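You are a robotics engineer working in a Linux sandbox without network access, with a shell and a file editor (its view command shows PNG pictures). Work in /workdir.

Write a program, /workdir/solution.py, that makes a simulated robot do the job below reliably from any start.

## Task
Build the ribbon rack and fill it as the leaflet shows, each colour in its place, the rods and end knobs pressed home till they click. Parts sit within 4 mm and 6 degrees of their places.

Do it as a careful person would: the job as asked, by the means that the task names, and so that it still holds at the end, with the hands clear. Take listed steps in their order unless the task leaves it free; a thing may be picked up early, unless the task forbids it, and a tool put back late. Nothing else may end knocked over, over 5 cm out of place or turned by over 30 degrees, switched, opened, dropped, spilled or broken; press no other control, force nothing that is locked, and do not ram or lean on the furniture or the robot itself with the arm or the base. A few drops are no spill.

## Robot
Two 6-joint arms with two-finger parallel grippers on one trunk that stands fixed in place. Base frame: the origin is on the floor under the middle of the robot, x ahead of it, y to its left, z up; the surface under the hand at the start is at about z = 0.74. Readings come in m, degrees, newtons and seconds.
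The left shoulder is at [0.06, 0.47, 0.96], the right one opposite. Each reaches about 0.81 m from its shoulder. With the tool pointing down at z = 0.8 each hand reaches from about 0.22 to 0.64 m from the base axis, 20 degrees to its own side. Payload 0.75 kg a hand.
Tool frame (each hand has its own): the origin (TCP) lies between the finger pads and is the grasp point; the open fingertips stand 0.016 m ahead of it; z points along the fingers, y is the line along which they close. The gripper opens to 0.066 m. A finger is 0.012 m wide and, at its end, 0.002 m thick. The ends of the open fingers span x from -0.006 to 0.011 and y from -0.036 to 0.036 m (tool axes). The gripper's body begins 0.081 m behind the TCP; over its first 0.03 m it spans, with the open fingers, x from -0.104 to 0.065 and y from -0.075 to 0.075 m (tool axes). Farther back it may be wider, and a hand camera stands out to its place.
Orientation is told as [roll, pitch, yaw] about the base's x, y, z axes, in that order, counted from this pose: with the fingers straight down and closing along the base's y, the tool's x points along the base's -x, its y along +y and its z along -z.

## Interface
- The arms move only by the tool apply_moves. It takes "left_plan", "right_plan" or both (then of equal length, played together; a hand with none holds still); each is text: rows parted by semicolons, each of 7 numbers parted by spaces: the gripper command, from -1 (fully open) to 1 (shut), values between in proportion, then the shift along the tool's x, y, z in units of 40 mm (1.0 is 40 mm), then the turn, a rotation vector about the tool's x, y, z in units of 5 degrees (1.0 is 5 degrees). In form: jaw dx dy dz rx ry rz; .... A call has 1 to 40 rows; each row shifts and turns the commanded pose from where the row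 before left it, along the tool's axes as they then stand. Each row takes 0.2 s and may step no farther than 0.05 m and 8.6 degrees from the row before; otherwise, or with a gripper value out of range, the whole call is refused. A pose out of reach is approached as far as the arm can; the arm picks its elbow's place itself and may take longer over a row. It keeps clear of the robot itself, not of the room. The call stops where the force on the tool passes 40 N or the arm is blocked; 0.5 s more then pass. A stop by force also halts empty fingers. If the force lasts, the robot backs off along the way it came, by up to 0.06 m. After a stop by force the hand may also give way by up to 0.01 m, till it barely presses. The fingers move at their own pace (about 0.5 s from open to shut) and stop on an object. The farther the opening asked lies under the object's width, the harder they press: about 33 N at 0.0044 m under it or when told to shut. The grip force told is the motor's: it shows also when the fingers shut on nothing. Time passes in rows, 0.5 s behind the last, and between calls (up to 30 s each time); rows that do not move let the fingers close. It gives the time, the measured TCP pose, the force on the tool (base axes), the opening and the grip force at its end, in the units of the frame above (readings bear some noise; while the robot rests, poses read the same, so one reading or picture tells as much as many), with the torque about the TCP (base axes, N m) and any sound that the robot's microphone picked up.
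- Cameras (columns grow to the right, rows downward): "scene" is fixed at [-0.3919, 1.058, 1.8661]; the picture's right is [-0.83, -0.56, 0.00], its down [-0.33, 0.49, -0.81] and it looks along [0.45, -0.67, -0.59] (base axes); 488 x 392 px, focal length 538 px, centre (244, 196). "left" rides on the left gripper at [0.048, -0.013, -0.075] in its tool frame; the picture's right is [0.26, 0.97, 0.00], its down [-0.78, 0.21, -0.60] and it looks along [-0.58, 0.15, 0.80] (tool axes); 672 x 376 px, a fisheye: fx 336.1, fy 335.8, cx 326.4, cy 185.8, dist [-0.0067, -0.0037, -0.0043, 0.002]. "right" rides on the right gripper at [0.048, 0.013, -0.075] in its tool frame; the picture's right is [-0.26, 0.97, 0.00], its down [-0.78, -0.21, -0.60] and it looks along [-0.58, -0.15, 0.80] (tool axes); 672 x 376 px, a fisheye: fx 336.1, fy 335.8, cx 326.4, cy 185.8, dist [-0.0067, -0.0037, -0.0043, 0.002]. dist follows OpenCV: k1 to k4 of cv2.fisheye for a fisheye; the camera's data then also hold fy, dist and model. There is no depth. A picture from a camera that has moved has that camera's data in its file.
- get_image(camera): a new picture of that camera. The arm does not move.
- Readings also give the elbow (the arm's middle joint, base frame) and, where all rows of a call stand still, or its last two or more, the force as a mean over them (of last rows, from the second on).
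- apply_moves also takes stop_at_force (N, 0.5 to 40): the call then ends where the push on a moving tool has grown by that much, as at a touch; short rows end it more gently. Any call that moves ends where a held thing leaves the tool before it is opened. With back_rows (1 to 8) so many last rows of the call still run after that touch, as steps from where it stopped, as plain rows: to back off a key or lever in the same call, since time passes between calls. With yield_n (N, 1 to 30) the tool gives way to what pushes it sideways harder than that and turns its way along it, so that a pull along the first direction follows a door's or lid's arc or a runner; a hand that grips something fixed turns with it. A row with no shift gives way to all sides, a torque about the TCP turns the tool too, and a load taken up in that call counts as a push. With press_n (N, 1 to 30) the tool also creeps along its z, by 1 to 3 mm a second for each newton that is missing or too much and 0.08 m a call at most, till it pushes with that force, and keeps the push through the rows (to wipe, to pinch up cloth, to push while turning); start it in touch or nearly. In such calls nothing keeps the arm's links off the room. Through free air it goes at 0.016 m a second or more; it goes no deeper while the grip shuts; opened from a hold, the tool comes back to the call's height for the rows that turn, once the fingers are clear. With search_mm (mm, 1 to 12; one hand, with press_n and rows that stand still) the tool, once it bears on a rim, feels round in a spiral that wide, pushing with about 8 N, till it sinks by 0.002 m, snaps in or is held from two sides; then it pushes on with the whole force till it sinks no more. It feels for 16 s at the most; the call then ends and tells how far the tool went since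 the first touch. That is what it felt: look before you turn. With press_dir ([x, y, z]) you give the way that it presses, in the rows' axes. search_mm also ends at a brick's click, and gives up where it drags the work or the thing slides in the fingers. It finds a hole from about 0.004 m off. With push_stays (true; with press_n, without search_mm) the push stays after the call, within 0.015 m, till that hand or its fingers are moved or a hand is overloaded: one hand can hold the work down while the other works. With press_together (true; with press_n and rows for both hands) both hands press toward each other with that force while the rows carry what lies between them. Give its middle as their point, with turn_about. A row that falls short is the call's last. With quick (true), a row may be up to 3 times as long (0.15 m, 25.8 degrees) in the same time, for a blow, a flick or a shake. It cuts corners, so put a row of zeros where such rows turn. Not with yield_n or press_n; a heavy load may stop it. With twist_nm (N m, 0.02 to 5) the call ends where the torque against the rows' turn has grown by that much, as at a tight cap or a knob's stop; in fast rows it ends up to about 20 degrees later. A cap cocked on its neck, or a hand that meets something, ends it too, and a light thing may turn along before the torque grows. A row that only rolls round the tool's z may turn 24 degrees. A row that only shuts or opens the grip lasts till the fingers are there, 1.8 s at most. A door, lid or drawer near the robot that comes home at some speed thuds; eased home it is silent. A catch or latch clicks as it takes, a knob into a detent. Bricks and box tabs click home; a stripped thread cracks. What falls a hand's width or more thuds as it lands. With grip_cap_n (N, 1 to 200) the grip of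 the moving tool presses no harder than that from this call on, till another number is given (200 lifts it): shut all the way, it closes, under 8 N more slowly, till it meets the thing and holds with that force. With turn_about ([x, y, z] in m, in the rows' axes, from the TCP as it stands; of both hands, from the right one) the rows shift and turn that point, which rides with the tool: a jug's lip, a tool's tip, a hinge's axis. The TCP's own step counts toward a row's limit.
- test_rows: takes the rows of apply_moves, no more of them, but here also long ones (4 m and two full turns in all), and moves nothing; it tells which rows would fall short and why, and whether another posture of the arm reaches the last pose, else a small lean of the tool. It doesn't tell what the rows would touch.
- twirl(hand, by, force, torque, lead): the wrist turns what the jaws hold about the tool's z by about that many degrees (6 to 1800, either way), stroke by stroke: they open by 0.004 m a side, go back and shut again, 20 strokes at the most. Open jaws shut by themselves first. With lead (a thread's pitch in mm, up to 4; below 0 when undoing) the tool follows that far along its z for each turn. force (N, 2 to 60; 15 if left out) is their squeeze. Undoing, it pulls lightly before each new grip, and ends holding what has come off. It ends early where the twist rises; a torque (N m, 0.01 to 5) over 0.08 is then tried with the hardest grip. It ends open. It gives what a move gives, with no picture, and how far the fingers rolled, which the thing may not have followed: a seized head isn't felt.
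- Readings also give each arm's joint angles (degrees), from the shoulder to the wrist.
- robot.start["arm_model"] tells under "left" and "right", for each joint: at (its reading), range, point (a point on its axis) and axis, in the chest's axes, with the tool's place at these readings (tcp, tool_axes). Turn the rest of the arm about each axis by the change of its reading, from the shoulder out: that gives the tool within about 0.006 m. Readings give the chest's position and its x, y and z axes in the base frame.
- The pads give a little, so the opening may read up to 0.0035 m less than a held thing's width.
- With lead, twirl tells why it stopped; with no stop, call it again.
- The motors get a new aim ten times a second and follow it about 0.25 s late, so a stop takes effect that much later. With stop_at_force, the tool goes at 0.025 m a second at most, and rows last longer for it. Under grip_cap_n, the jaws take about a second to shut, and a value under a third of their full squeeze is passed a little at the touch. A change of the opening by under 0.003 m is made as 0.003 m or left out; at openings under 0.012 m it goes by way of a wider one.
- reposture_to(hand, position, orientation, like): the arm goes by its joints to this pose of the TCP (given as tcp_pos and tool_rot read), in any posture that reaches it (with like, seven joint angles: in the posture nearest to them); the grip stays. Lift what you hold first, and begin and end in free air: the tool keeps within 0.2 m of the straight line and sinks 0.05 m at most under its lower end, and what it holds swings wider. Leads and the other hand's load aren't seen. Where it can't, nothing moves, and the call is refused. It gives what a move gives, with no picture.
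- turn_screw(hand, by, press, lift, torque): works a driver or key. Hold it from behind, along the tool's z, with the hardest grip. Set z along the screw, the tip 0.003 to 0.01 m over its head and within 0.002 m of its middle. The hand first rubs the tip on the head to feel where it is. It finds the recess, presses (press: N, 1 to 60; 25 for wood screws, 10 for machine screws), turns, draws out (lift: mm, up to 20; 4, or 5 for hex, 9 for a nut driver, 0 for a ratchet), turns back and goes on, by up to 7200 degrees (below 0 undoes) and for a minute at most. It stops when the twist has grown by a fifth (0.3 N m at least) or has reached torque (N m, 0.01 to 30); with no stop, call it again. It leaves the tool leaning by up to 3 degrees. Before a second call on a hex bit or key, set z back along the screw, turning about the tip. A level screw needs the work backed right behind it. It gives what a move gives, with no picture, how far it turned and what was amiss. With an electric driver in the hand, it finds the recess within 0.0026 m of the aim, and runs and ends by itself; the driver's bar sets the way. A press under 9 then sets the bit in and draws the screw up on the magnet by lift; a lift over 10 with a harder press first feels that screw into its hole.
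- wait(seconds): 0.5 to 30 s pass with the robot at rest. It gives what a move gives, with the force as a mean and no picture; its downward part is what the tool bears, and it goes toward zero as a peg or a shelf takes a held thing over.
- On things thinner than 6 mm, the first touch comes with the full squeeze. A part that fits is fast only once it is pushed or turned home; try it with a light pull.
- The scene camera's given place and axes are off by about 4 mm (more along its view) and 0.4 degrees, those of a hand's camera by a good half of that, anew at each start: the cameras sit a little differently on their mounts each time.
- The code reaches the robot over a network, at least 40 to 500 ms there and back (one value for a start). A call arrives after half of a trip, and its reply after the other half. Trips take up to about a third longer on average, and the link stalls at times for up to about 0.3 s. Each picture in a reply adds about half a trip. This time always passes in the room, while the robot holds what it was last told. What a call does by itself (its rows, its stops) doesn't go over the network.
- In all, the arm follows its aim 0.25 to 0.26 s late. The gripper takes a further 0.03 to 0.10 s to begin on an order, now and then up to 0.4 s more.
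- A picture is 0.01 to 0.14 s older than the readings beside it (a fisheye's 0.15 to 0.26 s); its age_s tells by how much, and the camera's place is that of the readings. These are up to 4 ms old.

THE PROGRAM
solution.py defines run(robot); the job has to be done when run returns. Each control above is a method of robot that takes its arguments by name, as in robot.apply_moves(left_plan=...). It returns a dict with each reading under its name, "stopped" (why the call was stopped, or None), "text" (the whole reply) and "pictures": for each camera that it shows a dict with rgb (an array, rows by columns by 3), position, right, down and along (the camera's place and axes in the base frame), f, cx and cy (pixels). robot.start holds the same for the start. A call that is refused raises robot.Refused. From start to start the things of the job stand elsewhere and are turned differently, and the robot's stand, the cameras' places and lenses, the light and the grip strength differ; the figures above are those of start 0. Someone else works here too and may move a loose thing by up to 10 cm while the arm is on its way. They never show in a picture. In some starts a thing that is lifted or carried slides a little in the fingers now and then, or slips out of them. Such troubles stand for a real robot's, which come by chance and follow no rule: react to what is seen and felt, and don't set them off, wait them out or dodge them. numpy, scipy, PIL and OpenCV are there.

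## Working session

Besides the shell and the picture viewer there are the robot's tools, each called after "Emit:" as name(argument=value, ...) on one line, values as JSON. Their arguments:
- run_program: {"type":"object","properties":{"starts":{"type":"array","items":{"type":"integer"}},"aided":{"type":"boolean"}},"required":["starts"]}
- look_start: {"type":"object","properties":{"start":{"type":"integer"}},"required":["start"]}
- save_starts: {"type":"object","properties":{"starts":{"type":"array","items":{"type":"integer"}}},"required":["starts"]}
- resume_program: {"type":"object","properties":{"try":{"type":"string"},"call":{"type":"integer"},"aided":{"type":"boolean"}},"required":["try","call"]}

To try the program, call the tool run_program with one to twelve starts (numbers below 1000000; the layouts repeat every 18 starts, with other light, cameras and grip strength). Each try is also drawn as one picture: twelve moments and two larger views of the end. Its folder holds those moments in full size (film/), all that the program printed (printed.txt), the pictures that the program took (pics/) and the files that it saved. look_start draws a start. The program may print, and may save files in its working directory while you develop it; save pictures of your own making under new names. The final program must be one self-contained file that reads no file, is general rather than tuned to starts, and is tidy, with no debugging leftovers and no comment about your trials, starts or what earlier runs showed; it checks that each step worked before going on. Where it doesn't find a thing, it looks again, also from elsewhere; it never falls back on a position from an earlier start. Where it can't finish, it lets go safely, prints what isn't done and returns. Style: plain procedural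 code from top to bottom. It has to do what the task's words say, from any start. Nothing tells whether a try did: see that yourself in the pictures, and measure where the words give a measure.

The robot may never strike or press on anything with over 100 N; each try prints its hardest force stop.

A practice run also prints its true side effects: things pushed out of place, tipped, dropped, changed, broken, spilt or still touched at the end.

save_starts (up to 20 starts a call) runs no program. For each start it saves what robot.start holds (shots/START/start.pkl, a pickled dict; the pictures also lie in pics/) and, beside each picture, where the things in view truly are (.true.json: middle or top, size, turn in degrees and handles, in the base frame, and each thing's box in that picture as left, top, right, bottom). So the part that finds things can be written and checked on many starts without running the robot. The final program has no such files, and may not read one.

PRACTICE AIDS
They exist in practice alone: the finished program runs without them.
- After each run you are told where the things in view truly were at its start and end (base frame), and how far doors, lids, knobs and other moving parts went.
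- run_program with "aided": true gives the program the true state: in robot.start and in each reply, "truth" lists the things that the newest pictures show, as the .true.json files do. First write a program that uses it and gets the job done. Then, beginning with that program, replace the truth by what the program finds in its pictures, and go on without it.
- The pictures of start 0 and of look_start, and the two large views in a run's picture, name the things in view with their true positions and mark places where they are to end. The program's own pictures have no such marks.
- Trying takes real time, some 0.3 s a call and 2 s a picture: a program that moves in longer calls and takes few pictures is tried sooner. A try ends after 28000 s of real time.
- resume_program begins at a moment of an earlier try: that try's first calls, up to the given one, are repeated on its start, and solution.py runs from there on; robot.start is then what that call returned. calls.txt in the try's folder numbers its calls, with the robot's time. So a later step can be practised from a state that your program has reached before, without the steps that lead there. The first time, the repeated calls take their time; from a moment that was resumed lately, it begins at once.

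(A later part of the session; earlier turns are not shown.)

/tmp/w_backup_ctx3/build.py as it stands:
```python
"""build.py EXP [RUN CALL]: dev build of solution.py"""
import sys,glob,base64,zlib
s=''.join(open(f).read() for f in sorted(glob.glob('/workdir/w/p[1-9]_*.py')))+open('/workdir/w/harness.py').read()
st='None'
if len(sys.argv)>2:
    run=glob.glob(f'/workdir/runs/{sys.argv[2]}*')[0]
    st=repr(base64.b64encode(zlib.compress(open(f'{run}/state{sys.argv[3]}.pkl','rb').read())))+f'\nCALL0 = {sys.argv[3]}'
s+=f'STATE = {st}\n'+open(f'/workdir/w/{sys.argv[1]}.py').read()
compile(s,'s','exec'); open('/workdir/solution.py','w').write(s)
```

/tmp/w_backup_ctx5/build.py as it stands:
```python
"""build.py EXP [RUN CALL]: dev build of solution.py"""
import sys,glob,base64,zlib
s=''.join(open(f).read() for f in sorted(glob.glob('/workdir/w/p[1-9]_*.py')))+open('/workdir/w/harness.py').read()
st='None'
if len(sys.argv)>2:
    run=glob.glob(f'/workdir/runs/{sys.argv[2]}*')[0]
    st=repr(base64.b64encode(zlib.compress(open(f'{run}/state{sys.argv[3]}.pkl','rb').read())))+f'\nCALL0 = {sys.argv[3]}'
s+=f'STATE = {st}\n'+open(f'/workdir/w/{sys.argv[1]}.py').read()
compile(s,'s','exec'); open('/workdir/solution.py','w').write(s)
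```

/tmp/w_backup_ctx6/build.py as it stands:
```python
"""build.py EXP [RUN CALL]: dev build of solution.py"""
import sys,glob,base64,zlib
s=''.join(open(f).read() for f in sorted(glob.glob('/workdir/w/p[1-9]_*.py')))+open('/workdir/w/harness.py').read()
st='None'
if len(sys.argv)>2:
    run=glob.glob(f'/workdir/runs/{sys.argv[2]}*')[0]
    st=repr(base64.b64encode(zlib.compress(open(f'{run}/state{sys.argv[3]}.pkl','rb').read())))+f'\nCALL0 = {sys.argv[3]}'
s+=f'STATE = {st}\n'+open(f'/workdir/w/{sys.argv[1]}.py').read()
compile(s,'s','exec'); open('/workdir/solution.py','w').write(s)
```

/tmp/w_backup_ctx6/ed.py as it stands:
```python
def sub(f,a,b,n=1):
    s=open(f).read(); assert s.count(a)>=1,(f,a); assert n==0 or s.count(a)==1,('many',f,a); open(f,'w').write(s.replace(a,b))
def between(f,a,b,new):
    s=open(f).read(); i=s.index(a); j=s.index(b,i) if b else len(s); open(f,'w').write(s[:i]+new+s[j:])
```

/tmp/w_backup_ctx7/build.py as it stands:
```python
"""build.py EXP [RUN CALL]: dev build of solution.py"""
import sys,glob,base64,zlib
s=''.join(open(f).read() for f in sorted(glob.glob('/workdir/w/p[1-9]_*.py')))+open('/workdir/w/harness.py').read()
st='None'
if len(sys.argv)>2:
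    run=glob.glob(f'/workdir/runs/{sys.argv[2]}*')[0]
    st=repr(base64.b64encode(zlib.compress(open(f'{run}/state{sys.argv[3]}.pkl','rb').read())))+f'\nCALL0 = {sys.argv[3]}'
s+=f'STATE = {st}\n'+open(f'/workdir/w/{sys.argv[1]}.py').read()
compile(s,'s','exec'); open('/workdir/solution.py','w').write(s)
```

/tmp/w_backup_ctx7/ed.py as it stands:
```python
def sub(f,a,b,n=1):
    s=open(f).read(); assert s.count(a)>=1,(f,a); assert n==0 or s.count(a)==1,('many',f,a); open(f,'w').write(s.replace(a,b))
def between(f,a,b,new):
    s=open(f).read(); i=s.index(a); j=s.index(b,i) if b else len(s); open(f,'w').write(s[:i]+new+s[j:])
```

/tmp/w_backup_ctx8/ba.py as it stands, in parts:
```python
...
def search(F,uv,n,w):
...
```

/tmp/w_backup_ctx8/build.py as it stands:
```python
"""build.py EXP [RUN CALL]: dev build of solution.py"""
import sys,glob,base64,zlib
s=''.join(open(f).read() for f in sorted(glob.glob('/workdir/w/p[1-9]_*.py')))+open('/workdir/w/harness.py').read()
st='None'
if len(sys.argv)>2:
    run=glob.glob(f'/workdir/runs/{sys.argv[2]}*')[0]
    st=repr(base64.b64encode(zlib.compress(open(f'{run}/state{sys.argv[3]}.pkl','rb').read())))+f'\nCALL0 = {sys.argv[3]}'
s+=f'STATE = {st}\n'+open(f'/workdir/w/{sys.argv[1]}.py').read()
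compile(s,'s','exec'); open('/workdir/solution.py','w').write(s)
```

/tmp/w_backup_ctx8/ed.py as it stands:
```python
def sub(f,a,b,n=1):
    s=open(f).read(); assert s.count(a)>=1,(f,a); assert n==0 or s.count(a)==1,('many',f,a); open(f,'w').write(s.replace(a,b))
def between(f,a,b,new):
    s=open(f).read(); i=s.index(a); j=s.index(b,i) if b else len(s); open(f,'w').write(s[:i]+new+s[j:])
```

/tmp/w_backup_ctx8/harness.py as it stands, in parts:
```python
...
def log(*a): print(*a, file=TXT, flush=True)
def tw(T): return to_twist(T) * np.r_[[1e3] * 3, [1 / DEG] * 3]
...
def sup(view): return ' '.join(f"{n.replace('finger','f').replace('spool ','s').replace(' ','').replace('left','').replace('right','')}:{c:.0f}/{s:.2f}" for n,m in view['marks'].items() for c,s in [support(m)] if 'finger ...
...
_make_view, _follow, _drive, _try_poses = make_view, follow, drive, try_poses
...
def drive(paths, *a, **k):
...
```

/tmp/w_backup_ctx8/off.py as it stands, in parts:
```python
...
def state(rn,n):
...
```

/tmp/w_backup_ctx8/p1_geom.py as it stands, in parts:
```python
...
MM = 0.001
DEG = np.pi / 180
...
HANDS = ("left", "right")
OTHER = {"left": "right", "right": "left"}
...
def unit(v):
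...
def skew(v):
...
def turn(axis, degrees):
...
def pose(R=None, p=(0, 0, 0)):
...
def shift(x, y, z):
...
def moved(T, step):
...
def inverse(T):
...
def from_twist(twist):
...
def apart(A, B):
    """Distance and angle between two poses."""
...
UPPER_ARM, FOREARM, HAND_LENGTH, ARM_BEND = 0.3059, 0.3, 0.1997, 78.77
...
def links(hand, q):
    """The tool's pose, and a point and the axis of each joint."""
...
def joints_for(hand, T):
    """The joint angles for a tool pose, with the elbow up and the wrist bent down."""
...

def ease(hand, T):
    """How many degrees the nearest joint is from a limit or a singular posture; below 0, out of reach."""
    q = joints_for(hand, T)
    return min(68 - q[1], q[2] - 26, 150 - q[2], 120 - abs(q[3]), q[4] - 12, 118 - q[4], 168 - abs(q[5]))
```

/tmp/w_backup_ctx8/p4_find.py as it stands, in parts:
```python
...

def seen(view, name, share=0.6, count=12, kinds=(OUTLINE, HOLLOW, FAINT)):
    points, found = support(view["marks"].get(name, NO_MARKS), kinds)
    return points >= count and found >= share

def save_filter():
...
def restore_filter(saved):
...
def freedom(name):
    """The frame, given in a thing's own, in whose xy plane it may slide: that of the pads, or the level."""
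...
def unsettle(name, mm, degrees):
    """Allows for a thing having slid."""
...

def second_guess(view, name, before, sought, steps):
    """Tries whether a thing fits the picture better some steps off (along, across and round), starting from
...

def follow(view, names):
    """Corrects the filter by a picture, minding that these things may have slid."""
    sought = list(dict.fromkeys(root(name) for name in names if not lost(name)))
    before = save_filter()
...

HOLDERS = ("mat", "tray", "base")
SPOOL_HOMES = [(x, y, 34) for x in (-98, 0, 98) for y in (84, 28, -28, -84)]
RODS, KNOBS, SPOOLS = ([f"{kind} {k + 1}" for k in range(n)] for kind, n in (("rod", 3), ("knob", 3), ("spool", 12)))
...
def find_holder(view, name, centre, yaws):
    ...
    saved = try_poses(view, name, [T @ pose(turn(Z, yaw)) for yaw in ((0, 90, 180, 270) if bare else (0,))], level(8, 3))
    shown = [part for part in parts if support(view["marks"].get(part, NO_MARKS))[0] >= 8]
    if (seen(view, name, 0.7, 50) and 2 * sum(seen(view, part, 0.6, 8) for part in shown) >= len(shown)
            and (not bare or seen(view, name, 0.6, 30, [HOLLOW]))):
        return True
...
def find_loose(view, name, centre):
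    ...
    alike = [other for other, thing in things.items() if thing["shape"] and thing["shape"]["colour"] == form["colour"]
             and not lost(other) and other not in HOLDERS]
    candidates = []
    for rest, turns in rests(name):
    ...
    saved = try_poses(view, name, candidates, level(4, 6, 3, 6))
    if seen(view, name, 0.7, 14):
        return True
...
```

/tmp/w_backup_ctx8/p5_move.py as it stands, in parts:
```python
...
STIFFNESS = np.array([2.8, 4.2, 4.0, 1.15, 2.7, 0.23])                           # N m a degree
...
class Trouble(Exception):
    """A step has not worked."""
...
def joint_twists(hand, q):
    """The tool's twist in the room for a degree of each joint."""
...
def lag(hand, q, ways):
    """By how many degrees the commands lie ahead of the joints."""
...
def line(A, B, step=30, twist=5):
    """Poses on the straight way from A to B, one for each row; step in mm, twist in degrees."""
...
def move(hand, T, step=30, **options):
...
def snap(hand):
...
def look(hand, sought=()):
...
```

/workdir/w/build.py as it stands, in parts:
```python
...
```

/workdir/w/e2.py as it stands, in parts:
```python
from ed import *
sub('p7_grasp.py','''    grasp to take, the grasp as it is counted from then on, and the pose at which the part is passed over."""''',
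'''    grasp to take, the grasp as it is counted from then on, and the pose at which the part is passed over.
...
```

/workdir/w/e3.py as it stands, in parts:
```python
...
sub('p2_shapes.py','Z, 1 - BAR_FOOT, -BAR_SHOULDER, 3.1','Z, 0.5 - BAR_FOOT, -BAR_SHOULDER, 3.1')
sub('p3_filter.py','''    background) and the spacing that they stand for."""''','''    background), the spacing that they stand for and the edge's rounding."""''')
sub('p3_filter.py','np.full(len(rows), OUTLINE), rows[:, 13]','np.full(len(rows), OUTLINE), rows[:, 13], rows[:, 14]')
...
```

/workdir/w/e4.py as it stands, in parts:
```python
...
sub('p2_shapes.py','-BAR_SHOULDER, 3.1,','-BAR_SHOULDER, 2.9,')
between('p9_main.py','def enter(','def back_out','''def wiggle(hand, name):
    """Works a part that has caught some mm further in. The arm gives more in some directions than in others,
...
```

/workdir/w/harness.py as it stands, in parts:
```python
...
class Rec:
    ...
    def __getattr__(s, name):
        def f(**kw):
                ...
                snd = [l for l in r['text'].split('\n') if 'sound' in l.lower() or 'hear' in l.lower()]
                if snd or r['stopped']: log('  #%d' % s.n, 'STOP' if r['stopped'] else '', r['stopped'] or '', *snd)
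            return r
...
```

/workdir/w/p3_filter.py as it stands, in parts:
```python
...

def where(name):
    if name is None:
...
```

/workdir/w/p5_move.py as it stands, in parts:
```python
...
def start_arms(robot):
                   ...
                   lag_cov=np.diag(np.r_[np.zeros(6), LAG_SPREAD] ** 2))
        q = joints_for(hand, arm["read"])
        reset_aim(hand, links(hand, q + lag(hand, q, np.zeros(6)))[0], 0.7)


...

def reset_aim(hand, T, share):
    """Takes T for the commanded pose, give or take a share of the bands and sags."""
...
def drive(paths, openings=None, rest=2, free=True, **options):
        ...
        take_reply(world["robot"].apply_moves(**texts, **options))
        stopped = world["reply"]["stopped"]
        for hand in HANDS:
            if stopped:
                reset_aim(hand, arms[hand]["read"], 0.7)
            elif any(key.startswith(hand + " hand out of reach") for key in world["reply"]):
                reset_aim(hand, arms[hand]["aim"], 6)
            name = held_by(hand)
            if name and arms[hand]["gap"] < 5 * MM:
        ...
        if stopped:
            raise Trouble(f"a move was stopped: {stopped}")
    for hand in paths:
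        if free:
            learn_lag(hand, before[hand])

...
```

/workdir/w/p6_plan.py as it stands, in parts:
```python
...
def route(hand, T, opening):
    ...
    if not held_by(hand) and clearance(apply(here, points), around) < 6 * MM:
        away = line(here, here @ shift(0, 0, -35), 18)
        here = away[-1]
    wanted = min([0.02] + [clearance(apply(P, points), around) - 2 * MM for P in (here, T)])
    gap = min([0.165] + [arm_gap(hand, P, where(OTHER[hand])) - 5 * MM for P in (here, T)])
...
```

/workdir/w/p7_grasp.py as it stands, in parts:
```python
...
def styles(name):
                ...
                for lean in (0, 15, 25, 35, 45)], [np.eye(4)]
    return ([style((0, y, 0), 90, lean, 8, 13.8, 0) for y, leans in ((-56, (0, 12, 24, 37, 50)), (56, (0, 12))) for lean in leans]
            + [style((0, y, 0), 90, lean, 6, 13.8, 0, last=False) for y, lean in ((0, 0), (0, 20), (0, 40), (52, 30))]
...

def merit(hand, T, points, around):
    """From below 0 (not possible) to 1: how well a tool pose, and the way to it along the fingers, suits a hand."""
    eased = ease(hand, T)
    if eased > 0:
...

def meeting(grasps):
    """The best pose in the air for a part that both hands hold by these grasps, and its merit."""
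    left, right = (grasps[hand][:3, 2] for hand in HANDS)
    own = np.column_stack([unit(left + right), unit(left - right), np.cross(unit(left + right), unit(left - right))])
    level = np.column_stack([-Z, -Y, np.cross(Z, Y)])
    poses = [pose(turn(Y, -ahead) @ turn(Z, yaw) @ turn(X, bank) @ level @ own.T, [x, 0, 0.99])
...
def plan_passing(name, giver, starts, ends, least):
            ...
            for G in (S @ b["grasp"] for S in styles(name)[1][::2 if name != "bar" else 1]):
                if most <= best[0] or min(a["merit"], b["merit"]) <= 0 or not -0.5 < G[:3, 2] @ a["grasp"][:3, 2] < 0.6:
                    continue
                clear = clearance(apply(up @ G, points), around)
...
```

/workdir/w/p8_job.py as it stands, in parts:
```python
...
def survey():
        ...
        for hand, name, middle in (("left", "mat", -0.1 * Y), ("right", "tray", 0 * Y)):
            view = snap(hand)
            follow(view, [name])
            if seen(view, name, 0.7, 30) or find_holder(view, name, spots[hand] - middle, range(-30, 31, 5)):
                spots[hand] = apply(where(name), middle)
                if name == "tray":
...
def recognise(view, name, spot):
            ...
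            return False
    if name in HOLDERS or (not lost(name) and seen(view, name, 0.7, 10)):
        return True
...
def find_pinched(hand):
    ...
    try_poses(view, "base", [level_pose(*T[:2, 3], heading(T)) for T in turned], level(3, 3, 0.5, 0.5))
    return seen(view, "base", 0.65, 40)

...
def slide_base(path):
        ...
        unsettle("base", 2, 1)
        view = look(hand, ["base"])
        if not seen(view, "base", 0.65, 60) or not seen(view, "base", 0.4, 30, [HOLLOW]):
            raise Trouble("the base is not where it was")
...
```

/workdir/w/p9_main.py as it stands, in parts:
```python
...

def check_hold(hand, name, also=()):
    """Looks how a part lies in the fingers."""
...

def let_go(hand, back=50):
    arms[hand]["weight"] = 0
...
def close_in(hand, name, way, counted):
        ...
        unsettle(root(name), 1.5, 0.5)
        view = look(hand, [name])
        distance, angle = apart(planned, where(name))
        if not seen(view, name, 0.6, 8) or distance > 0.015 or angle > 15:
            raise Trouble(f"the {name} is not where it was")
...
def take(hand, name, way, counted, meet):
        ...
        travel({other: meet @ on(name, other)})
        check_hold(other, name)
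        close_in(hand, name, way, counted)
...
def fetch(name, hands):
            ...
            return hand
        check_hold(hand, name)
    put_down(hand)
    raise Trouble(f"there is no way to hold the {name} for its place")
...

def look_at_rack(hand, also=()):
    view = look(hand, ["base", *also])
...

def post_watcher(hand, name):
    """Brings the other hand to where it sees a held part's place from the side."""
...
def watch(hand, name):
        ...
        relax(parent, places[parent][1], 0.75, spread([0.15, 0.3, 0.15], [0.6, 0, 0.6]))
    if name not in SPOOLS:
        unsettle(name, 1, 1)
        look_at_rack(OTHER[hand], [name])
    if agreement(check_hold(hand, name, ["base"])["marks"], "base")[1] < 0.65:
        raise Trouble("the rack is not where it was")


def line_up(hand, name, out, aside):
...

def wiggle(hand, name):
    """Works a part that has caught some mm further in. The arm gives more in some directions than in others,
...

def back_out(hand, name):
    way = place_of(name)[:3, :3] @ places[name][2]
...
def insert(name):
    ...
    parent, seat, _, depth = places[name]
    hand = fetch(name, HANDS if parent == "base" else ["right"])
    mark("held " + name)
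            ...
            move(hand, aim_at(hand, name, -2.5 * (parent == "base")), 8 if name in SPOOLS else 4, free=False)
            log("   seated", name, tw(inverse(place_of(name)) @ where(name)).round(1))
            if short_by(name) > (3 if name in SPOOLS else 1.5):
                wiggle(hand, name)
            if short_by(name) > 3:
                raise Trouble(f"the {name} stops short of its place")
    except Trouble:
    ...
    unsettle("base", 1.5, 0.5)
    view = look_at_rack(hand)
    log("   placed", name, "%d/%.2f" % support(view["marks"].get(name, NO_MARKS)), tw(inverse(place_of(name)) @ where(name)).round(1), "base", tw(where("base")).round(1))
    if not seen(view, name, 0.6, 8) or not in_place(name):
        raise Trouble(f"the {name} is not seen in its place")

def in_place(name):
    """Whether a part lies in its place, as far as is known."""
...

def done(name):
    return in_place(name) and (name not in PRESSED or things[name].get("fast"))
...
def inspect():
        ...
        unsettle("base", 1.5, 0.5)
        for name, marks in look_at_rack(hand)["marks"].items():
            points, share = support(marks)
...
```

```bash
cd /workdir/w; rm -rf /tmp/w_backup_ctx9; mkdir /tmp/w_backup_ctx9; cp p*.py harness.py /tmp/w_backup_ctx9/; grep -n "seen(\|look(\|follow(\|look_at_rack(\|check_hold(" p[3-9]_*.py | cut -c1-170; cat > e1.py <<'E'
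from ed import *
import re
# reach by the readings
between('p1_geom.py','\n\ndef ease(hand, T):',None,'')
sub('p3_filter.py','''def where(name):''','''def ease(hand, T):
    """How many degrees the nearest joint is from a limit or a singular posture when the tool is truly at T;
    below 0, it is out of reach."""
    errors = arms[hand]["errors"]
    q = joints_for(hand, moved(T @ from_twist(-errors[13:]), -errors[10:13])) - errors[:6] / DEG
    return min(68 - q[1], q[2] - 26, 150 - q[2], 120 - abs(q[3]), q[4] - 12, 118 - q[4], 168 - abs(q[5]))


def where(name):''')
# rows that fall short
sub('p5_move.py','''        stopped = world["reply"]["stopped"]
        for hand in HANDS:
            if stopped:
                reset_aim(hand, arms[hand]["read"], 0.7)
            elif any(key.startswith(hand + " hand out of reach") for key in world["reply"]):
                reset_aim(hand, arms[hand]["aim"], 6)
''','''        stopped, cut_short = world["reply"]["stopped"], any("out of reach" in key for key in world["reply"])
        for hand in HANDS:
            if stopped:
                reset_aim(hand, arms[hand]["read"], 0.7)
            elif cut_short and hand in paths:
                reset_aim(hand, resting_aim(hand), 4)
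''')
sub('p5_move.py','''            raise Trouble(f"a move was stopped: {stopped}")
''','''            raise Trouble(f"a move was stopped: {stopped}")
        if cut_short:
            return
''')
sub('p5_move.py','''        q = joints_for(hand, arm["read"])
        reset_aim(hand, links(hand, q + lag(hand, q, np.zeros(6)))[0], 0.7)
''','''        reset_aim(hand, resting_aim(hand), 0.7)
''')
sub('p5_move.py','''def reset_aim(hand, T, share):''','''def resting_aim(hand):
    """The command that keeps an arm where it is."""
    q = joints_for(hand, arms[hand]["read"])
    return links(hand, q + lag(hand, q, np.zeros(6)))[0]


def reset_aim(hand, T, share):''')
sub('p6_plan.py','''        away = line(here, here @ shift(0, 0, -35), 18)
        here = away[-1]
''','''        away = [P for P in line(here, here @ shift(0, 0, -35), 18) if ease(hand, P) > -4]
        here = away[-1] if away else here
''')
# several pictures at once
between('p4_find.py','def second_guess(','HOLDERS = ','''def joined(marks):
    """The marks of several pictures, by thing."""
    return {name: np.vstack([one.get(name, NO_MARKS) for one in marks]) for name in things if any(name in one for one in marks)}


def fit_all(views, sought):
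    for view in views:
        fit(view, sought)
    return joined([view["marks"] for view in views])


def second_guess(views, name, before, sought, steps):
    """Tries whether a thing fits the pictures better some steps off (along, across and round), starting from
    the filter as it was before them. Gives the filter from which the better fit starts."""
    first, first_marks = save_filter(), [view["marks"] for view in views]
    shown = [[other for other in marks if riding(other, name)] for marks in first_marks]
    mm, degrees = (6, 12) if things[name]["parent"] in HANDS else (12, 4 if name in HOLDERS else 12)
    best = -np.inf, None
    for x, y, z in steps:
        restore_filter(before)
        F, marks = freedom(name), []
        things[name]["pose"] = things[name]["pose"] @ F @ shift(x * mm, y * mm, 0) @ pose(turn(Z, z * degrees)) @ inverse(F)
        unsettle(name, mm * 0.6, degrees * 0.6)
        for view, names in zip(views, shown):
            if names:
                world["cov"], found = settle(view, names)
                marks.append(found)
        score, share = agreement(joined(marks), name)
        if score > best[0]:
            best = score, things[name]["pose"]
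        if share > 0.87 and score > 30:
            break
    restore_filter(before)
    things[name]["pose"] = best[1]
    unsettle(name, mm * 0.6, degrees * 0.6)
    guess = save_filter()
    if agreement(fit_all(views, sought), name)[0] > max(0, agreement(joined(first_marks), name)[0]) * 1.1 + 8:
        return guess
    restore_filter(first)
    for view, marks in zip(views, first_marks):
        view["marks"] = marks
    return before


def follow(views, names):
    """Corrects the filter by some pictures, minding that these things may have slid. Gives the marks."""
    sought = list(dict.fromkeys(root(name) for name in names if not lost(name)))
    before = save_filter()
    marks = fit_all(views, sought)
    near = [(x, y, 0) for x in (0, -1, 1) for y in (0, -1, 1)] + [(0, 0, -1), (0, 0, 1)]
    far = [(x, y, z) for z in sorted(range(-8, 9), key=abs) for x, y in ((0, 0), (2, 0), (-2, 0), (0, 2), (0, -2))]
    for name in sought:
        for share, steps in [(0.8, near)] + [(0.65, far)] * (things[name]["parent"] in HANDS):
            if agreement(marks, name)[1] < share:
                before = second_guess(views, name, before, sought, steps)
                marks = joined([view["marks"] for view in views])
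    return marks


''')
sub('p4_find.py','''def seen(view, name, share=0.6, count=12, kinds=(OUTLINE, HOLLOW, FAINT)):
    points, found = support(view["marks"].get(name, NO_MARKS), kinds)''','''def seen(marks, name, share=0.6, count=12, kinds=(OUTLINE, HOLLOW, FAINT)):
    points, found = support(marks.get(name, NO_MARKS), kinds)''')
sub('p4_find.py','''    shown = [part for part in parts if support(view["marks"].get(part, NO_MARKS))[0] >= 8]
    if (seen(view, name, 0.7, 50) and 2 * sum(seen(view, part, 0.6, 8) for part in shown) >= len(shown)
            and (not bare or seen(view, name, 0.6, 30, [HOLLOW]))):''','''    marks = view["marks"]
    shown = [part for part in parts if seen(marks, part, 0, 8)]
    if (seen(marks, name, 0.7, 50) and 2 * sum(seen(marks, part, 0.6, 8) for part in shown) >= len(shown)
            and (not bare or seen(marks, name, 0.6, 30, [HOLLOW]))):''')
sub('p4_find.py','if seen(view, name, 0.7, 14):','if seen(view["marks"], name, 0.7, 14):')
sub('p4_find.py','''             and not lost(other) and other not in HOLDERS]
''','''             and not lost(other) and other not in HOLDERS] + ["tray"] * (name == "bar")
''')
sub('p5_move.py','''    view = snap(hand)
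    follow(view, sought)
    return view
''','''    return follow([snap(hand)], sought)
''')
sub('p8_job.py','''            follow(view, [name])
            if seen(view, name, 0.7, 30) or''','''            if seen(follow([view], [name]), name, 0.7, 30) or''')
sub('p8_job.py','''    follow(view, [name])
    if carrier''','''    follow([view], [name])
    if carrier''')
sub('p8_job.py','seen(view, name, 0.7, 10)','seen(view["marks"], name, 0.7, 10)')
sub('p8_job.py','return seen(view, "base", 0.65, 40)','return seen(view["marks"], "base", 0.65, 40)')
sub('p8_job.py','''        view = look(hand, ["base"])
        if not seen(view, "base", 0.65, 60) or not seen(view, "base", 0.4, 30, [HOLLOW]):''','''        marks = look(hand, ["base"])
        if not seen(marks, "base", 0.65, 60) or not seen(marks, "base", 0.4, 30, [HOLLOW]):''')
f='p9_main.py'
between(f,'def check_hold(','def let_go','''def check_hold(hands, name, also=()):
    """Lets some hands look how a part lies in the fingers."""
    unsettle(name, 1.5, 1.5)
    marks = follow([snap(hand) for hand in hands], [name, *also])
    if not seen(marks, name, 0.6, 8):
        raise Trouble(f"the {name} does not lie in the fingers as it did")
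    return marks


''')
sub(f,'''        view = look(hand, [name])
        distance, angle = apart(planned, where(name))
        if not seen(view, name''','''        marks = look(hand, [name])
        distance, angle = apart(planned, where(name))
        if not seen(marks, name''')
sub(f,'check_hold(other, name)','check_hold([other], name)')
sub(f,'        check_hold(hand, name)\n','        check_hold([hand], name)\n')
between(f,'def look_at_rack(','def post_watcher','''def look_at_rack(hand):
    unsettle("base", 1.5, 0.5)
    marks = look(hand, ["base"])
    if agreement(marks, "base")[1] < 0.65:
        raise Trouble("the rack is not where it was")
    return marks


''')
s=open(f).read(); s=re.sub(r'( +)unsettle\("base", 1\.5, 0\.5\)\n(?= +(view = |for name, marks in )?look_at_rack)','',s); open(f,'w').write(s)
sub(f,'''    if name not in SPOOLS:
        unsettle(name, 1, 1)
        look_at_rack(OTHER[hand], [name])
    if agreement(check_hold(hand, name, ["base"])["marks"], "base")[1] < 0.65:''','''    if agreement(check_hold([hand] if name in SPOOLS else [OTHER[hand], hand], name, ["base"]), "base")[1] < 0.65:''')
between(f,'def wiggle(','def back_out','''def yielding(hand, name):
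    """The arm gives more in some directions than in others. Gives how far aside a hand has to aim, for each mm
    that it aims ahead, to push a part straight in."""
    T, way = place_of(name), places[name][2]
    J = joint_twists(hand, joints_for(hand, aim_at(hand, name, 0)))
    J = T[:3, :3].T @ (J[:3] - skew(T[:3, 3]) @ J[3:])
    give = J @ (way @ J / STIFFNESS)
    return give / (give @ way) - way


def wiggle(hand, name):
    """Works a part that has caught some mm further in, by a straight push with small circles."""
    aside = yielding(hand, name)
    aside *= min(4, 3.5 / np.linalg.norm(aside))
    circles = [turn(places[name][2], angle) @ unit(aside) * 1.5 for angle in range(0, 720, 60)]
    drive({hand: [aim_at(hand, name, short_by(name) - 4, aside + off) for off in circles + [0, -aside / 3]]}, free=False)
    watch(hand, name)
    log("   wiggled", name, aside.round(1), tw(inverse(place_of(name)) @ where(name)).round(1))


def enter(hand, name):
    """Brings a held part past the rim at which it could catch. A close fit is aimed a little to the side from
    which the part slides toward its hole when it touches."""
    _, _, way, depth = places[name]
    rim = depth - TIP * (name in SPOOLS)
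    for u, v in NUDGES:
        aside = u * X + v * np.cross(X, way) + (name not in SPOOLS) * unit(yielding(hand, name))
        line_up(hand, name, depth + 7, aside)
        log("   lined up", name, aside.round(1), tw(inverse(place_of(name, depth + 7, aside)) @ where(name)).round(1), "hold", tw(on(hand, name)).round(1))
        for deep, enough in ((8, 4),) if name in SPOOLS else ((4.5, 1.5), (8.5, 4.5)):
            move(hand, aim_at(hand, name, rim - deep, aside * (deep < 8.5)), 3, free=False)
            watch(hand, name)
            log("   entered", name, deep, round(rim - short_by(name), 1), tw(inverse(place_of(name)) @ where(name)).round(1))
            if short_by(name) > rim - enough - 1:
                wiggle(hand, name)
            if short_by(name) > rim - enough:
                break
        else:
            return
        back_out(hand, name)
    raise Trouble(f"the {name} catches at its place")


''')
sub(f,'hand = fetch(name, HANDS if parent == "base" else ["right"])','hand = fetch(name, HANDS if name == "upright" else ["right"])')
sub(f,'''            log("   seated", name, tw(inverse(place_of(name)) @ where(name)).round(1))
            if short_by(name) > (3 if name in SPOOLS else 1.5):
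                wiggle(hand, name)
            if short_by(name) > 3:
                raise''','''            if name not in SPOOLS:
                watch(hand, name)
            log("   seated", name, tw(inverse(place_of(name)) @ where(name)).round(1))
            if short_by(name) > (3 if name in SPOOLS else 1.5):
                wiggle(hand, name)
            if short_by(name) > 3 or not near_place(name, 6):
                raise''')
sub(f,'''    view = look_at_rack(hand)
    log("   placed", name, "%d/%.2f" % support(view["marks"].get(name, NO_MARKS))''','''    marks = look_at_rack(hand)
    log("   placed", name, "%d/%.2f" % support(marks.get(name, NO_MARKS))''')
sub(f,'if not seen(view, name, 0.6, 8) or not in_place(name):','if not seen(marks, name, 0.6, 8) or not in_place(name):')
between(f,'def in_place(','def done','''def near_place(name, mm):
    T = inverse(place_of(name)) @ where(name)
    return np.linalg.norm(T[:3, 3]) < mm * MM and abs(T[1, 1]) > np.cos(6 * DEG)


def in_place(name):
    """Whether a part lies in its place, as far as is known."""
    return not lost(name) and root(name) == "base" and near_place(name, 4.5)


''')
sub(f,'look_at_rack(hand)["marks"].items()','look_at_rack(hand).items()')
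# the bar's grasps
between('p7_grasp.py','    return ([style((0, y, 0), 90, lean, 8, 13.8, 0)','\n\ndef merit','''    return ([style((0, -56, 0), 90, lean, 8, 13.8, max(0, lean - 20) / 50) for lean in (0, 12, 24, 37)]
            + [style((0, y, 0), 90, lean, 8, 13.8, 0, last=False) for y, leans in
               ((-56, (-15, 50)), (0, (0, 20, 40)), (56, (-45, -30, -15, 0, 15, 30))) for lean in leans]
            + [style((0, y, 0), yaw, lean, depth, 13.8, depth / 20 - 0.5, pose(turn(Y, 90)), play, False)
               for y in (-24, 24) for yaw in (90, -90) for lean in (0, 20, 40) for depth, play in ((11, 12), (14.5, 9))]
            ), [np.eye(4), pose(turn(Z, 180))]
''')
sub('p7_grasp.py','''    left, right = (grasps[hand][:3, 2] for hand in HANDS)
    own = np.column_stack([unit(left + right), unit(left - right), np.cross(unit(left + right), unit(left - right))])
''','''    across = unit(wrist_of(grasps["right"]) - wrist_of(grasps["left"]))
    normal = unit(np.cross(grasps["left"][:3, 2] + grasps["right"][:3, 2], across))
    own = np.column_stack([np.cross(across, normal), across, normal])
''')
sub('p7_grasp.py','''def meeting(grasps):''','''def wrist_of(G):
    return G[:3, 3] - G[:3, 2] * HAND_LENGTH


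def meeting(grasps):''')
sub('p7_grasp.py','''                if most <= best[0] or min(a["merit"], b["merit"]) <= 0 or not -0.5 < G[:3, 2] @ a["grasp"][:3, 2] < 0.6:
''','''                if (most <= best[0] or min(a["merit"], b["merit"]) <= 0 or G[:3, 2] @ a["grasp"][:3, 2] < -0.5
                        or np.linalg.norm(wrist_of(G) - wrist_of(a["grasp"])) < 0.19):
''')
sub('harness.py','''def follow(view, names):
    _follow(view, names); view['log']['marks'] = view['marks']; view['log']['names'] = list(names); log('  #%d' % view['log']['n'], view['hand'][0], 'see', sup(view))
''','''def follow(views, names):
    r = _follow(views, names)
    for view in views: view['log']['marks'] = view['marks']; view['log']['names'] = list(names); log('  #%d' % view['log']['n'], view['hand'][0], 'see', sup(view))
    return r
''')
sub('harness.py',"if snd or r['stopped']: log(","snd += [l for l in r['text'].split('\\n') if 'out of reach' in l]\n                if snd or r['stopped']: log(")
E
python3 e1.py && python3 build.py full && grep -n "view" p9_main.py; grep -n "follow\|seen(" sh.py z2.py
```

```text
p4_find.py:46:def seen(view, name, share=0.6, count=12, kinds=(OUTLINE, HOLLOW, FAINT)):
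p4_find.py:119:def follow(view, names):
p4_find.py:208:    if (seen(view, name, 0.7, 50) and 2 * sum(seen(view, part, 0.6, 8) for part in shown) >= len(shown)
p4_find.py:209:            and (not bare or seen(view, name, 0.6, 30, [HOLLOW]))):
p4_find.py:259:    if seen(view, name, 0.7, 14):
p5_move.py:192:def look(hand, sought=()):
p5_move.py:194:    follow(view, sought)
p8_job.py:28:            follow(view, [name])
p8_job.py:29:            if seen(view, name, 0.7, 30) or find_holder(view, name, spots[hand] - middle, range(-30, 31, 5)):
p8_job.py:59:    follow(view, [name])
p8_job.py:65:    if name in HOLDERS or (not lost(name) and seen(view, name, 0.7, 10)):
p8_job.py:174:    return seen(view, "base", 0.65, 40)
p8_job.py:215:        view = look(hand, ["base"])
p8_job.py:216:        if not seen(view, "base", 0.65, 60) or not seen(view, "base", 0.4, 30, [HOLLOW]):
p8_job.py:229:    look(hand, ["base"])
p9_main.py:38:def check_hold(hand, name, also=()):
p9_main.py:41:    view = look(hand, [name, *also])
p9_main.py:42:    if not seen(view, name, 0.6, 8):
p9_main.py:58:        view = look(hand, [name])
p9_main.py:60:        if not seen(view, name, 0.6, 8) or distance > 0.015 or angle > 15:
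p9_main.py:89:        check_hold(other, name)
p9_main.py:102:        check_hold(hand, name)
p9_main.py:113:def look_at_rack(hand, also=()):
p9_main.py:114:    view = look(hand, ["base", *also])
p9_main.py:131:    look_at_rack(other)
p9_main.py:144:        look_at_rack(OTHER[hand], [name])
p9_main.py:145:    if agreement(check_hold(hand, name, ["base"])["marks"], "base")[1] < 0.65:
p9_main.py:215:        look_at_rack("left")
p9_main.py:247:        look_at_rack("right")
p9_main.py:289:    view = look_at_rack(hand)
p9_main.py:291:    if not seen(view, name, 0.6, 8) or not in_place(name):
p9_main.py:354:        for name, marks in look_at_rack(hand)["marks"].items():
```

```bash
cd /workdir/w; cat > t19.py <<'E'
from off import *
import re
for d in sorted(glob.glob('/workdir/runs/'+sys.argv[1]+'*')):
    rn=d.split('/')[-1]; txt=open(d+'/log.txt').read(); m=re.search(r'== done knob 3 call (\d+)',txt)
    if not m: continue
    state(rn,int(m.group(1)))
    name='bar'; ways=styles(name)[0]; goal=place_of(name)
    print(rn[-3:],'base',tw(where('base')).round()[[0,1,5]],'ease %.0f'%rack_ease(where('base')),'bar',tw(where('bar')).round()[:3],'end',np.array([w['merit'] for w in grasp_options('right',name,goal,ways[:4],RELEASE)]),end=' ')
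    t=time.time()
    try:
        steps,ready=plan_carry(name,goal,['right'])
        print(ready,[(h,'%.2f'%w['merit'],[i for i,x in enumerate(ways) if any(np.allclose(S@x['grasp'],w['grasp']) for S in styles(name)[1])]) for h,w,c,m in steps],round(time.time()-t,1))
    except Trouble as e: print(e)
E
python3 t19.py 027 & python3 t19.py 026 > /tmp/o26; wait; cat /tmp/o26; cat t18.py
```

```text
235 base [397. -42.  -9.] ease 24 bar [371. 271. 781.] end [0.13 0.52 0.26 0.13] True [('left', '0.68', [9]), ('right', '0.52', [1])] 0.7
236 base [400. -41.  -2.] ease 20 bar [302. 312. 749.] end [0.14 0.55 0.38 0.34] True [('left', '0.08', [22]), ('right', '0.38', [2])] 0.5
237 base [390. -41. -14.] ease 27 bar [331. 250. 779.] end [0.14 0.56 0.28 0.05] True [('left', '0.75', [10]), ('right', '0.28', [2])] 0.6
238 base [431. -69.   3.] ease 19 bar [350. 219. 776.] end [0.15 0.63 0.53 0.49] True [('left', '0.88', [11]), ('right', '0.49', [3])] 0.7
241 base [408. -54.  -6.] ease 26 bar [330. 198. 781.] end [0.22 0.51 0.32 0.28] True [('left', '0.56', [9]), ('right', '0.51', [1])] 0.8
243 base [408. -30.  -3.] ease 20 bar [332. 165. 773.] end [0.21 0.56 0.4  0.35] True [('left', '0.37', [11]), ('right', '0.35', [3])] 0.6
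244 base [418. -45.  -7.] ease 22 bar [374. 324. 780.] end [0.14 0.63 0.45 0.37] True [('left', '0.86', [10]), ('right', '0.45', [2])] 0.6
245 base [396. -42.  -5.] ease 26 bar [335. 204. 776.] end [0.13 0.62 0.42 0.36] True [('left', '0.85', [11]), ('right', '0.36', [3])] 0.6
246 base [379. -34.  -7.] ease 25 bar [319. 270. 781.] end [0.2  0.53 0.28 0.16] True [('left', '0.26', [9]), ('right', '0.28', [2])] 0.7
247 base [428. -21.  -2.] ease 19 bar [399. 299. 781.] end [0.23 0.62 0.47 0.41] True [('left', '0.83', [10]), ('right', '0.47', [2])] 0.6
249 base [ 402. -106.   -6.] ease 17 bar [331.  62. 773.] end [0.12 0.5  0.32 0.36] True [('left', '0.31', [12]), ('right', '0.36', [3])] 0.8
250 base [ 365. -121.   -8.] ease 19 bar [295. 124. 781.] end [0.13 0.46 0.27 0.22] True [('right', '0.60', [1])] 0.4
216 base [404. -47. -10.] ease 26 bar [334. 163. 780.] end [0.2  0.42 0.36 0.23] True [('right', '0.51', [2])] 0.3
217 base [387. -49. -10.] ease 23 bar [372. 272. 782.] end [0.22 0.47 0.24 0.12] True [('left', '0.67', [9]), ('right', '0.47', [1])] 0.7
219 base [398. -19. -12.] ease 24 bar [327. 249. 780.] end [0.11 0.48 0.39 0.09] True [('left', '0.30', [11]), ('right', '0.09', [3])] 0.6
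220 base [432. -54.   2.] ease 19 bar [345. 220. 777.] end [0.16 0.63 0.58 0.49] True [('left', '0.51', [10]), ('right', '0.58', [2])] 0.7
221 base [355. -37. -12.] ease 9 bar [257. 219. 776.] end [ 0.22  0.16 -0.01 -0.04] True [('left', '0.42', [9]), ('right', '0.16', [1])] 0.7
222 base [431. -16. -18.] ease 19 bar [323. 389. 776.] end [ 0.23  0.57  0.34 -0.59] True [('left', '0.68', [9]), ('right', '0.57', [1])] 0.6
224 base [394. -41.  -6.] ease 26 bar [291. 338. 756.] end [0.2  0.45 0.35 0.27] True [('left', '0.42', [22]), ('right', '0.35', [2])] 0.7
229 base [439. -24.  -6.] ease 18 bar [399. 301. 782.] end [0.22 0.55 0.48 0.36] True [('left', '0.84', [10]), ('right', '0.48', [2])] 0.6
230 base [354.   3. -10.] ease 10 bar [325. 267. 778.] end [ 0.21  0.37  0.11 -0.59] True [('left', '0.66', [9]), ('right', '0.37', [1])] 0.6
232 base [ 333. -109.  -18.] ease -15 bar [300. 122. 782.] end [-0.9  -1.   -1.   -0.96] False [('left', '0.90', [0])] 0.7
from off import *
import sys
def dummy(hand):
    lens=dict(f=336.1,fy=335.8,cx=326.4,cy=185.8,dist=np.array([-0.0067,-0.0037,-0.0043,0.002]))
    v={"hand":hand,"lens":lens,"image":np.zeros((376,672,3),np.float32),"marks":{}}
    v["fingers"]=paint(v,[f"{hand} finger {s}" for s in (-1,1)],5); return v
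def setT(hand,T):
    note_pose(hand,reading_for(hand,T)); 
for rn,n in (('023_start5',72),('023_start0',54),('023_start12',68)):
    state(rn,n); print(rn, tw(where('base')).round())
    for name in places:
        parent,seat,way,depth=places[name]
        if name in PRESSED:
            t=time.time(); plan=plan_carry(name,place_of(name),['right'])
            G=plan[-1][2]
            print(name,[(h,float(round(w["merit"],2)),tw(w['grasp']).round()) for h,w,c,m in plan],'meet',None if plan[-1][3] is None else round(meeting({h:w['grasp'] for h,w,c,m in plan})[1],2),'%.1fs'%(time.time()-t))
            put(name,'right',inverse(G),spread(1,1)); note_gap('right',plan[-1][1]['width'])
            tools=[aim_at('right',name,o) for o in (0,depth+35,depth+70)]
            note_gap('left',0.066)
            T=plan_gaze('left',place_of(name)[:3,3],0.2,heading(where('base')),55,tools)
            setT('left',T); setT('right',aim_at('right',name,depth+7))
            e=visible_edges(dummy('left'),[name,parent]); d=place_of(name)[:3,3]-where('left eye')[:3,3]
            B=plan_brace((seat if parent=='upright' else places[parent][1])[:3,3],tools[0])
            print('    eye az %.0f slant %.0f d %.0f'%(np.degrees(np.arctan2(d[1],d[0]))-heading(where('base')),np.degrees(np.arccos(-unit(d)[2])),np.linalg.norm(d)*1e3),'pts',[int((e["thing"]==k).sum()) for k in (0,1)],'ease',round(ease('left',T)),round(ease('right',tools[0])),'gap %.3f'%arm_gap('left',T,tools[0]),'brace',tw(B).round(),'gap %.3f'%arm_gap('left',where('upright')@B,tools[0]))
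        put(name,parent,seat,spread(1,1))
```

```bash
cd /workdir/w; python3 - <<'E'
from ed import *
sub('t18.py',"plan=plan_carry(name,place_of(name),['right'])","plan,ready=plan_carry(name,place_of(name),['right'])")
sub('t18.py',"for rn,n in (('023_start5',72),('023_start0',54),('023_start12',68)):\n    state(rn,n)","import re\nfor rn in sys.argv[1:]:\n    n=int(re.search(r'== based call (\\d+)',open(glob.glob(f'/workdir/runs/{rn}*')[0]+'/log.txt').read()).group(1)); state(rn,n)")
sub('t18.py',"'%.1fs'%(time.time()-t))","ready,'%.1fs'%(time.time()-t))")
sub('t18.py',"'brace',tw(B).round(),","'lead',yielding('right',name).round(1),")
E
python3 t18.py 027_start247 > /tmp/o1 & python3 t18.py 027_start250; wait; cat /tmp/o1
```

```text
027_start250 [ 362. -122.  768.    0.   -0.   -9.]
rod 1 [('left', 0.78, array([ -2.,  -4.,  10., 116., 113.,  -5.])), ('right', 0.6, array([  9., -21.,  -2.,  40., -87., -96.]))] meet 0.82 True 2.2s
    eye az 3 slant 55 d 247 pts [30, 98] ease 37 31 gap 0.225 lead [-0.1  0.   0.9] gap 0.172
rod 2 [('left', 0.83, array([ -0.,  -4.,  10., 119., 119., -16.])), ('right', 0.67, array([   9.,  -25.,   -2.,   28.,  -98., -104.]))] meet 1.0 True 2.2s
    eye az 3 slant 55 d 247 pts [33, 94] ease 35 37 gap 0.234 lead [-0.4  0.   0.8] gap 0.184
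rod 3 [('left', 0.85, array([ -0.,  -4.,  10., 119., 119., -16.])), ('right', 0.68, array([   8.,  -25.,   -3.,   18.,  -91., -103.]))] meet 0.82 True 2.5s
    eye az 3 slant 55 d 247 pts [30, 78] ease 21 36 gap 0.225 lead [-0.7  0.   0.6] gap 0.183
knob 1 [('left', 0.58, array([ -0.,   4.,  12., 107., 107., -34.])), ('right', 0.63, array([  10.,  -10.,    4.,   59., -116., -102.]))] meet 1.13 True 3.0s
    eye az -12 slant 55 d 247 pts [23, 9] ease 26 31 gap 0.270 lead [0.2 0.  0.6] gap 0.284
knob 2 [('right', 0.21, array([  -0.,   -6.,   12., -107.,  107.,   34.]))] meet None True 3.0s
    eye az -12 slant 55 d 247 pts [20, 9] ease 26 32 gap 0.218 lead [-0.3  0.   0.6] gap 0.232
knob 3 [('left', 0.31, array([ -0.,   8.,  11.,  98.,  98., -45.])), ('right', 0.69, array([ -9., -10.,   5., -94.,  54.,  -8.]))] meet 0.94 True 3.0s
    eye az -27 slant 55 d 247 pts [29, 14] ease 29 32 gap 0.236 lead [-0.6  0.   0.5] gap 0.241
027_start247 [425. -21. 768.   0.  -0.  -3.]
rod 1 [('left', 0.61, array([ -2.,  -4.,  10., 116., 113.,  -5.])), ('right', 0.55, array([  9., -21.,  -2.,  40., -87., -96.]))] meet 0.87 True 2.0s
    eye az 2 slant 55 d 309 pts [29, 81] ease 51 24 gap 0.250 lead [-0.6  0.   0.8] gap 0.176
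rod 2 [('left', 0.48, array([ -0.,  -3.,   7., 110., 110., -30.])), ('right', 0.59, array([   9.,  -25.,    2.,   48., -110., -104.]))] meet 1.08 True 2.3s
    eye az 3 slant 67 d 249 pts [27, 88] ease 44 23 gap 0.226 lead [-0.9  0.   0.6] gap 0.183
rod 3 [('left', 0.83, array([ -0.,  -4.,  10., 119., 119., -16.])), ('right', 0.55, array([   9.,  -25.,   -2.,   28.,  -98., -104.]))] meet 1.06 True 2.3s
    eye az 2 slant 55 d 309 pts [27, 77] ease 47 20 gap 0.250 lead [-1.   0.   0.4] gap 0.184
knob 1 [('left', 0.71, array([ -0.,   4.,  12., 107., 107., -34.])), ('right', 0.69, array([  10.,  -10.,    4.,   59., -116., -102.]))] meet 1.16 True 2.2s
    eye az 3 slant 55 d 249 pts [20, 8] ease 30 31 gap 0.219 lead [-0.4  0.   0.7] gap 0.277
knob 2 [('left', 0.47, array([ -0.,   4.,  12., 107., 107., -34.])), ('right', 0.69, array([  11.,  -10.,    2.,   48., -110., -104.]))] meet 1.03 True 2.5s
    eye az 3 slant 67 d 249 pts [18, 8] ease 31 30 gap 0.221 lead [-0.7  0.   0.5] gap 0.250
knob 3 [('left', 0.46, array([ -0.,   4.,  12., 107., 107., -34.])), ('right', 0.64, array([  10.,  -10.,    4.,   59., -116., -102.]))] meet 1.16 True 2.6s
    eye az 2 slant 55 d 309 pts [18, 11] ease 27 26 gap 0.246 lead [-0.8  0.   0.4] gap 0.232
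```

```bash
cd /workdir/w; python3 build.py full
```

```text
(no output)
```

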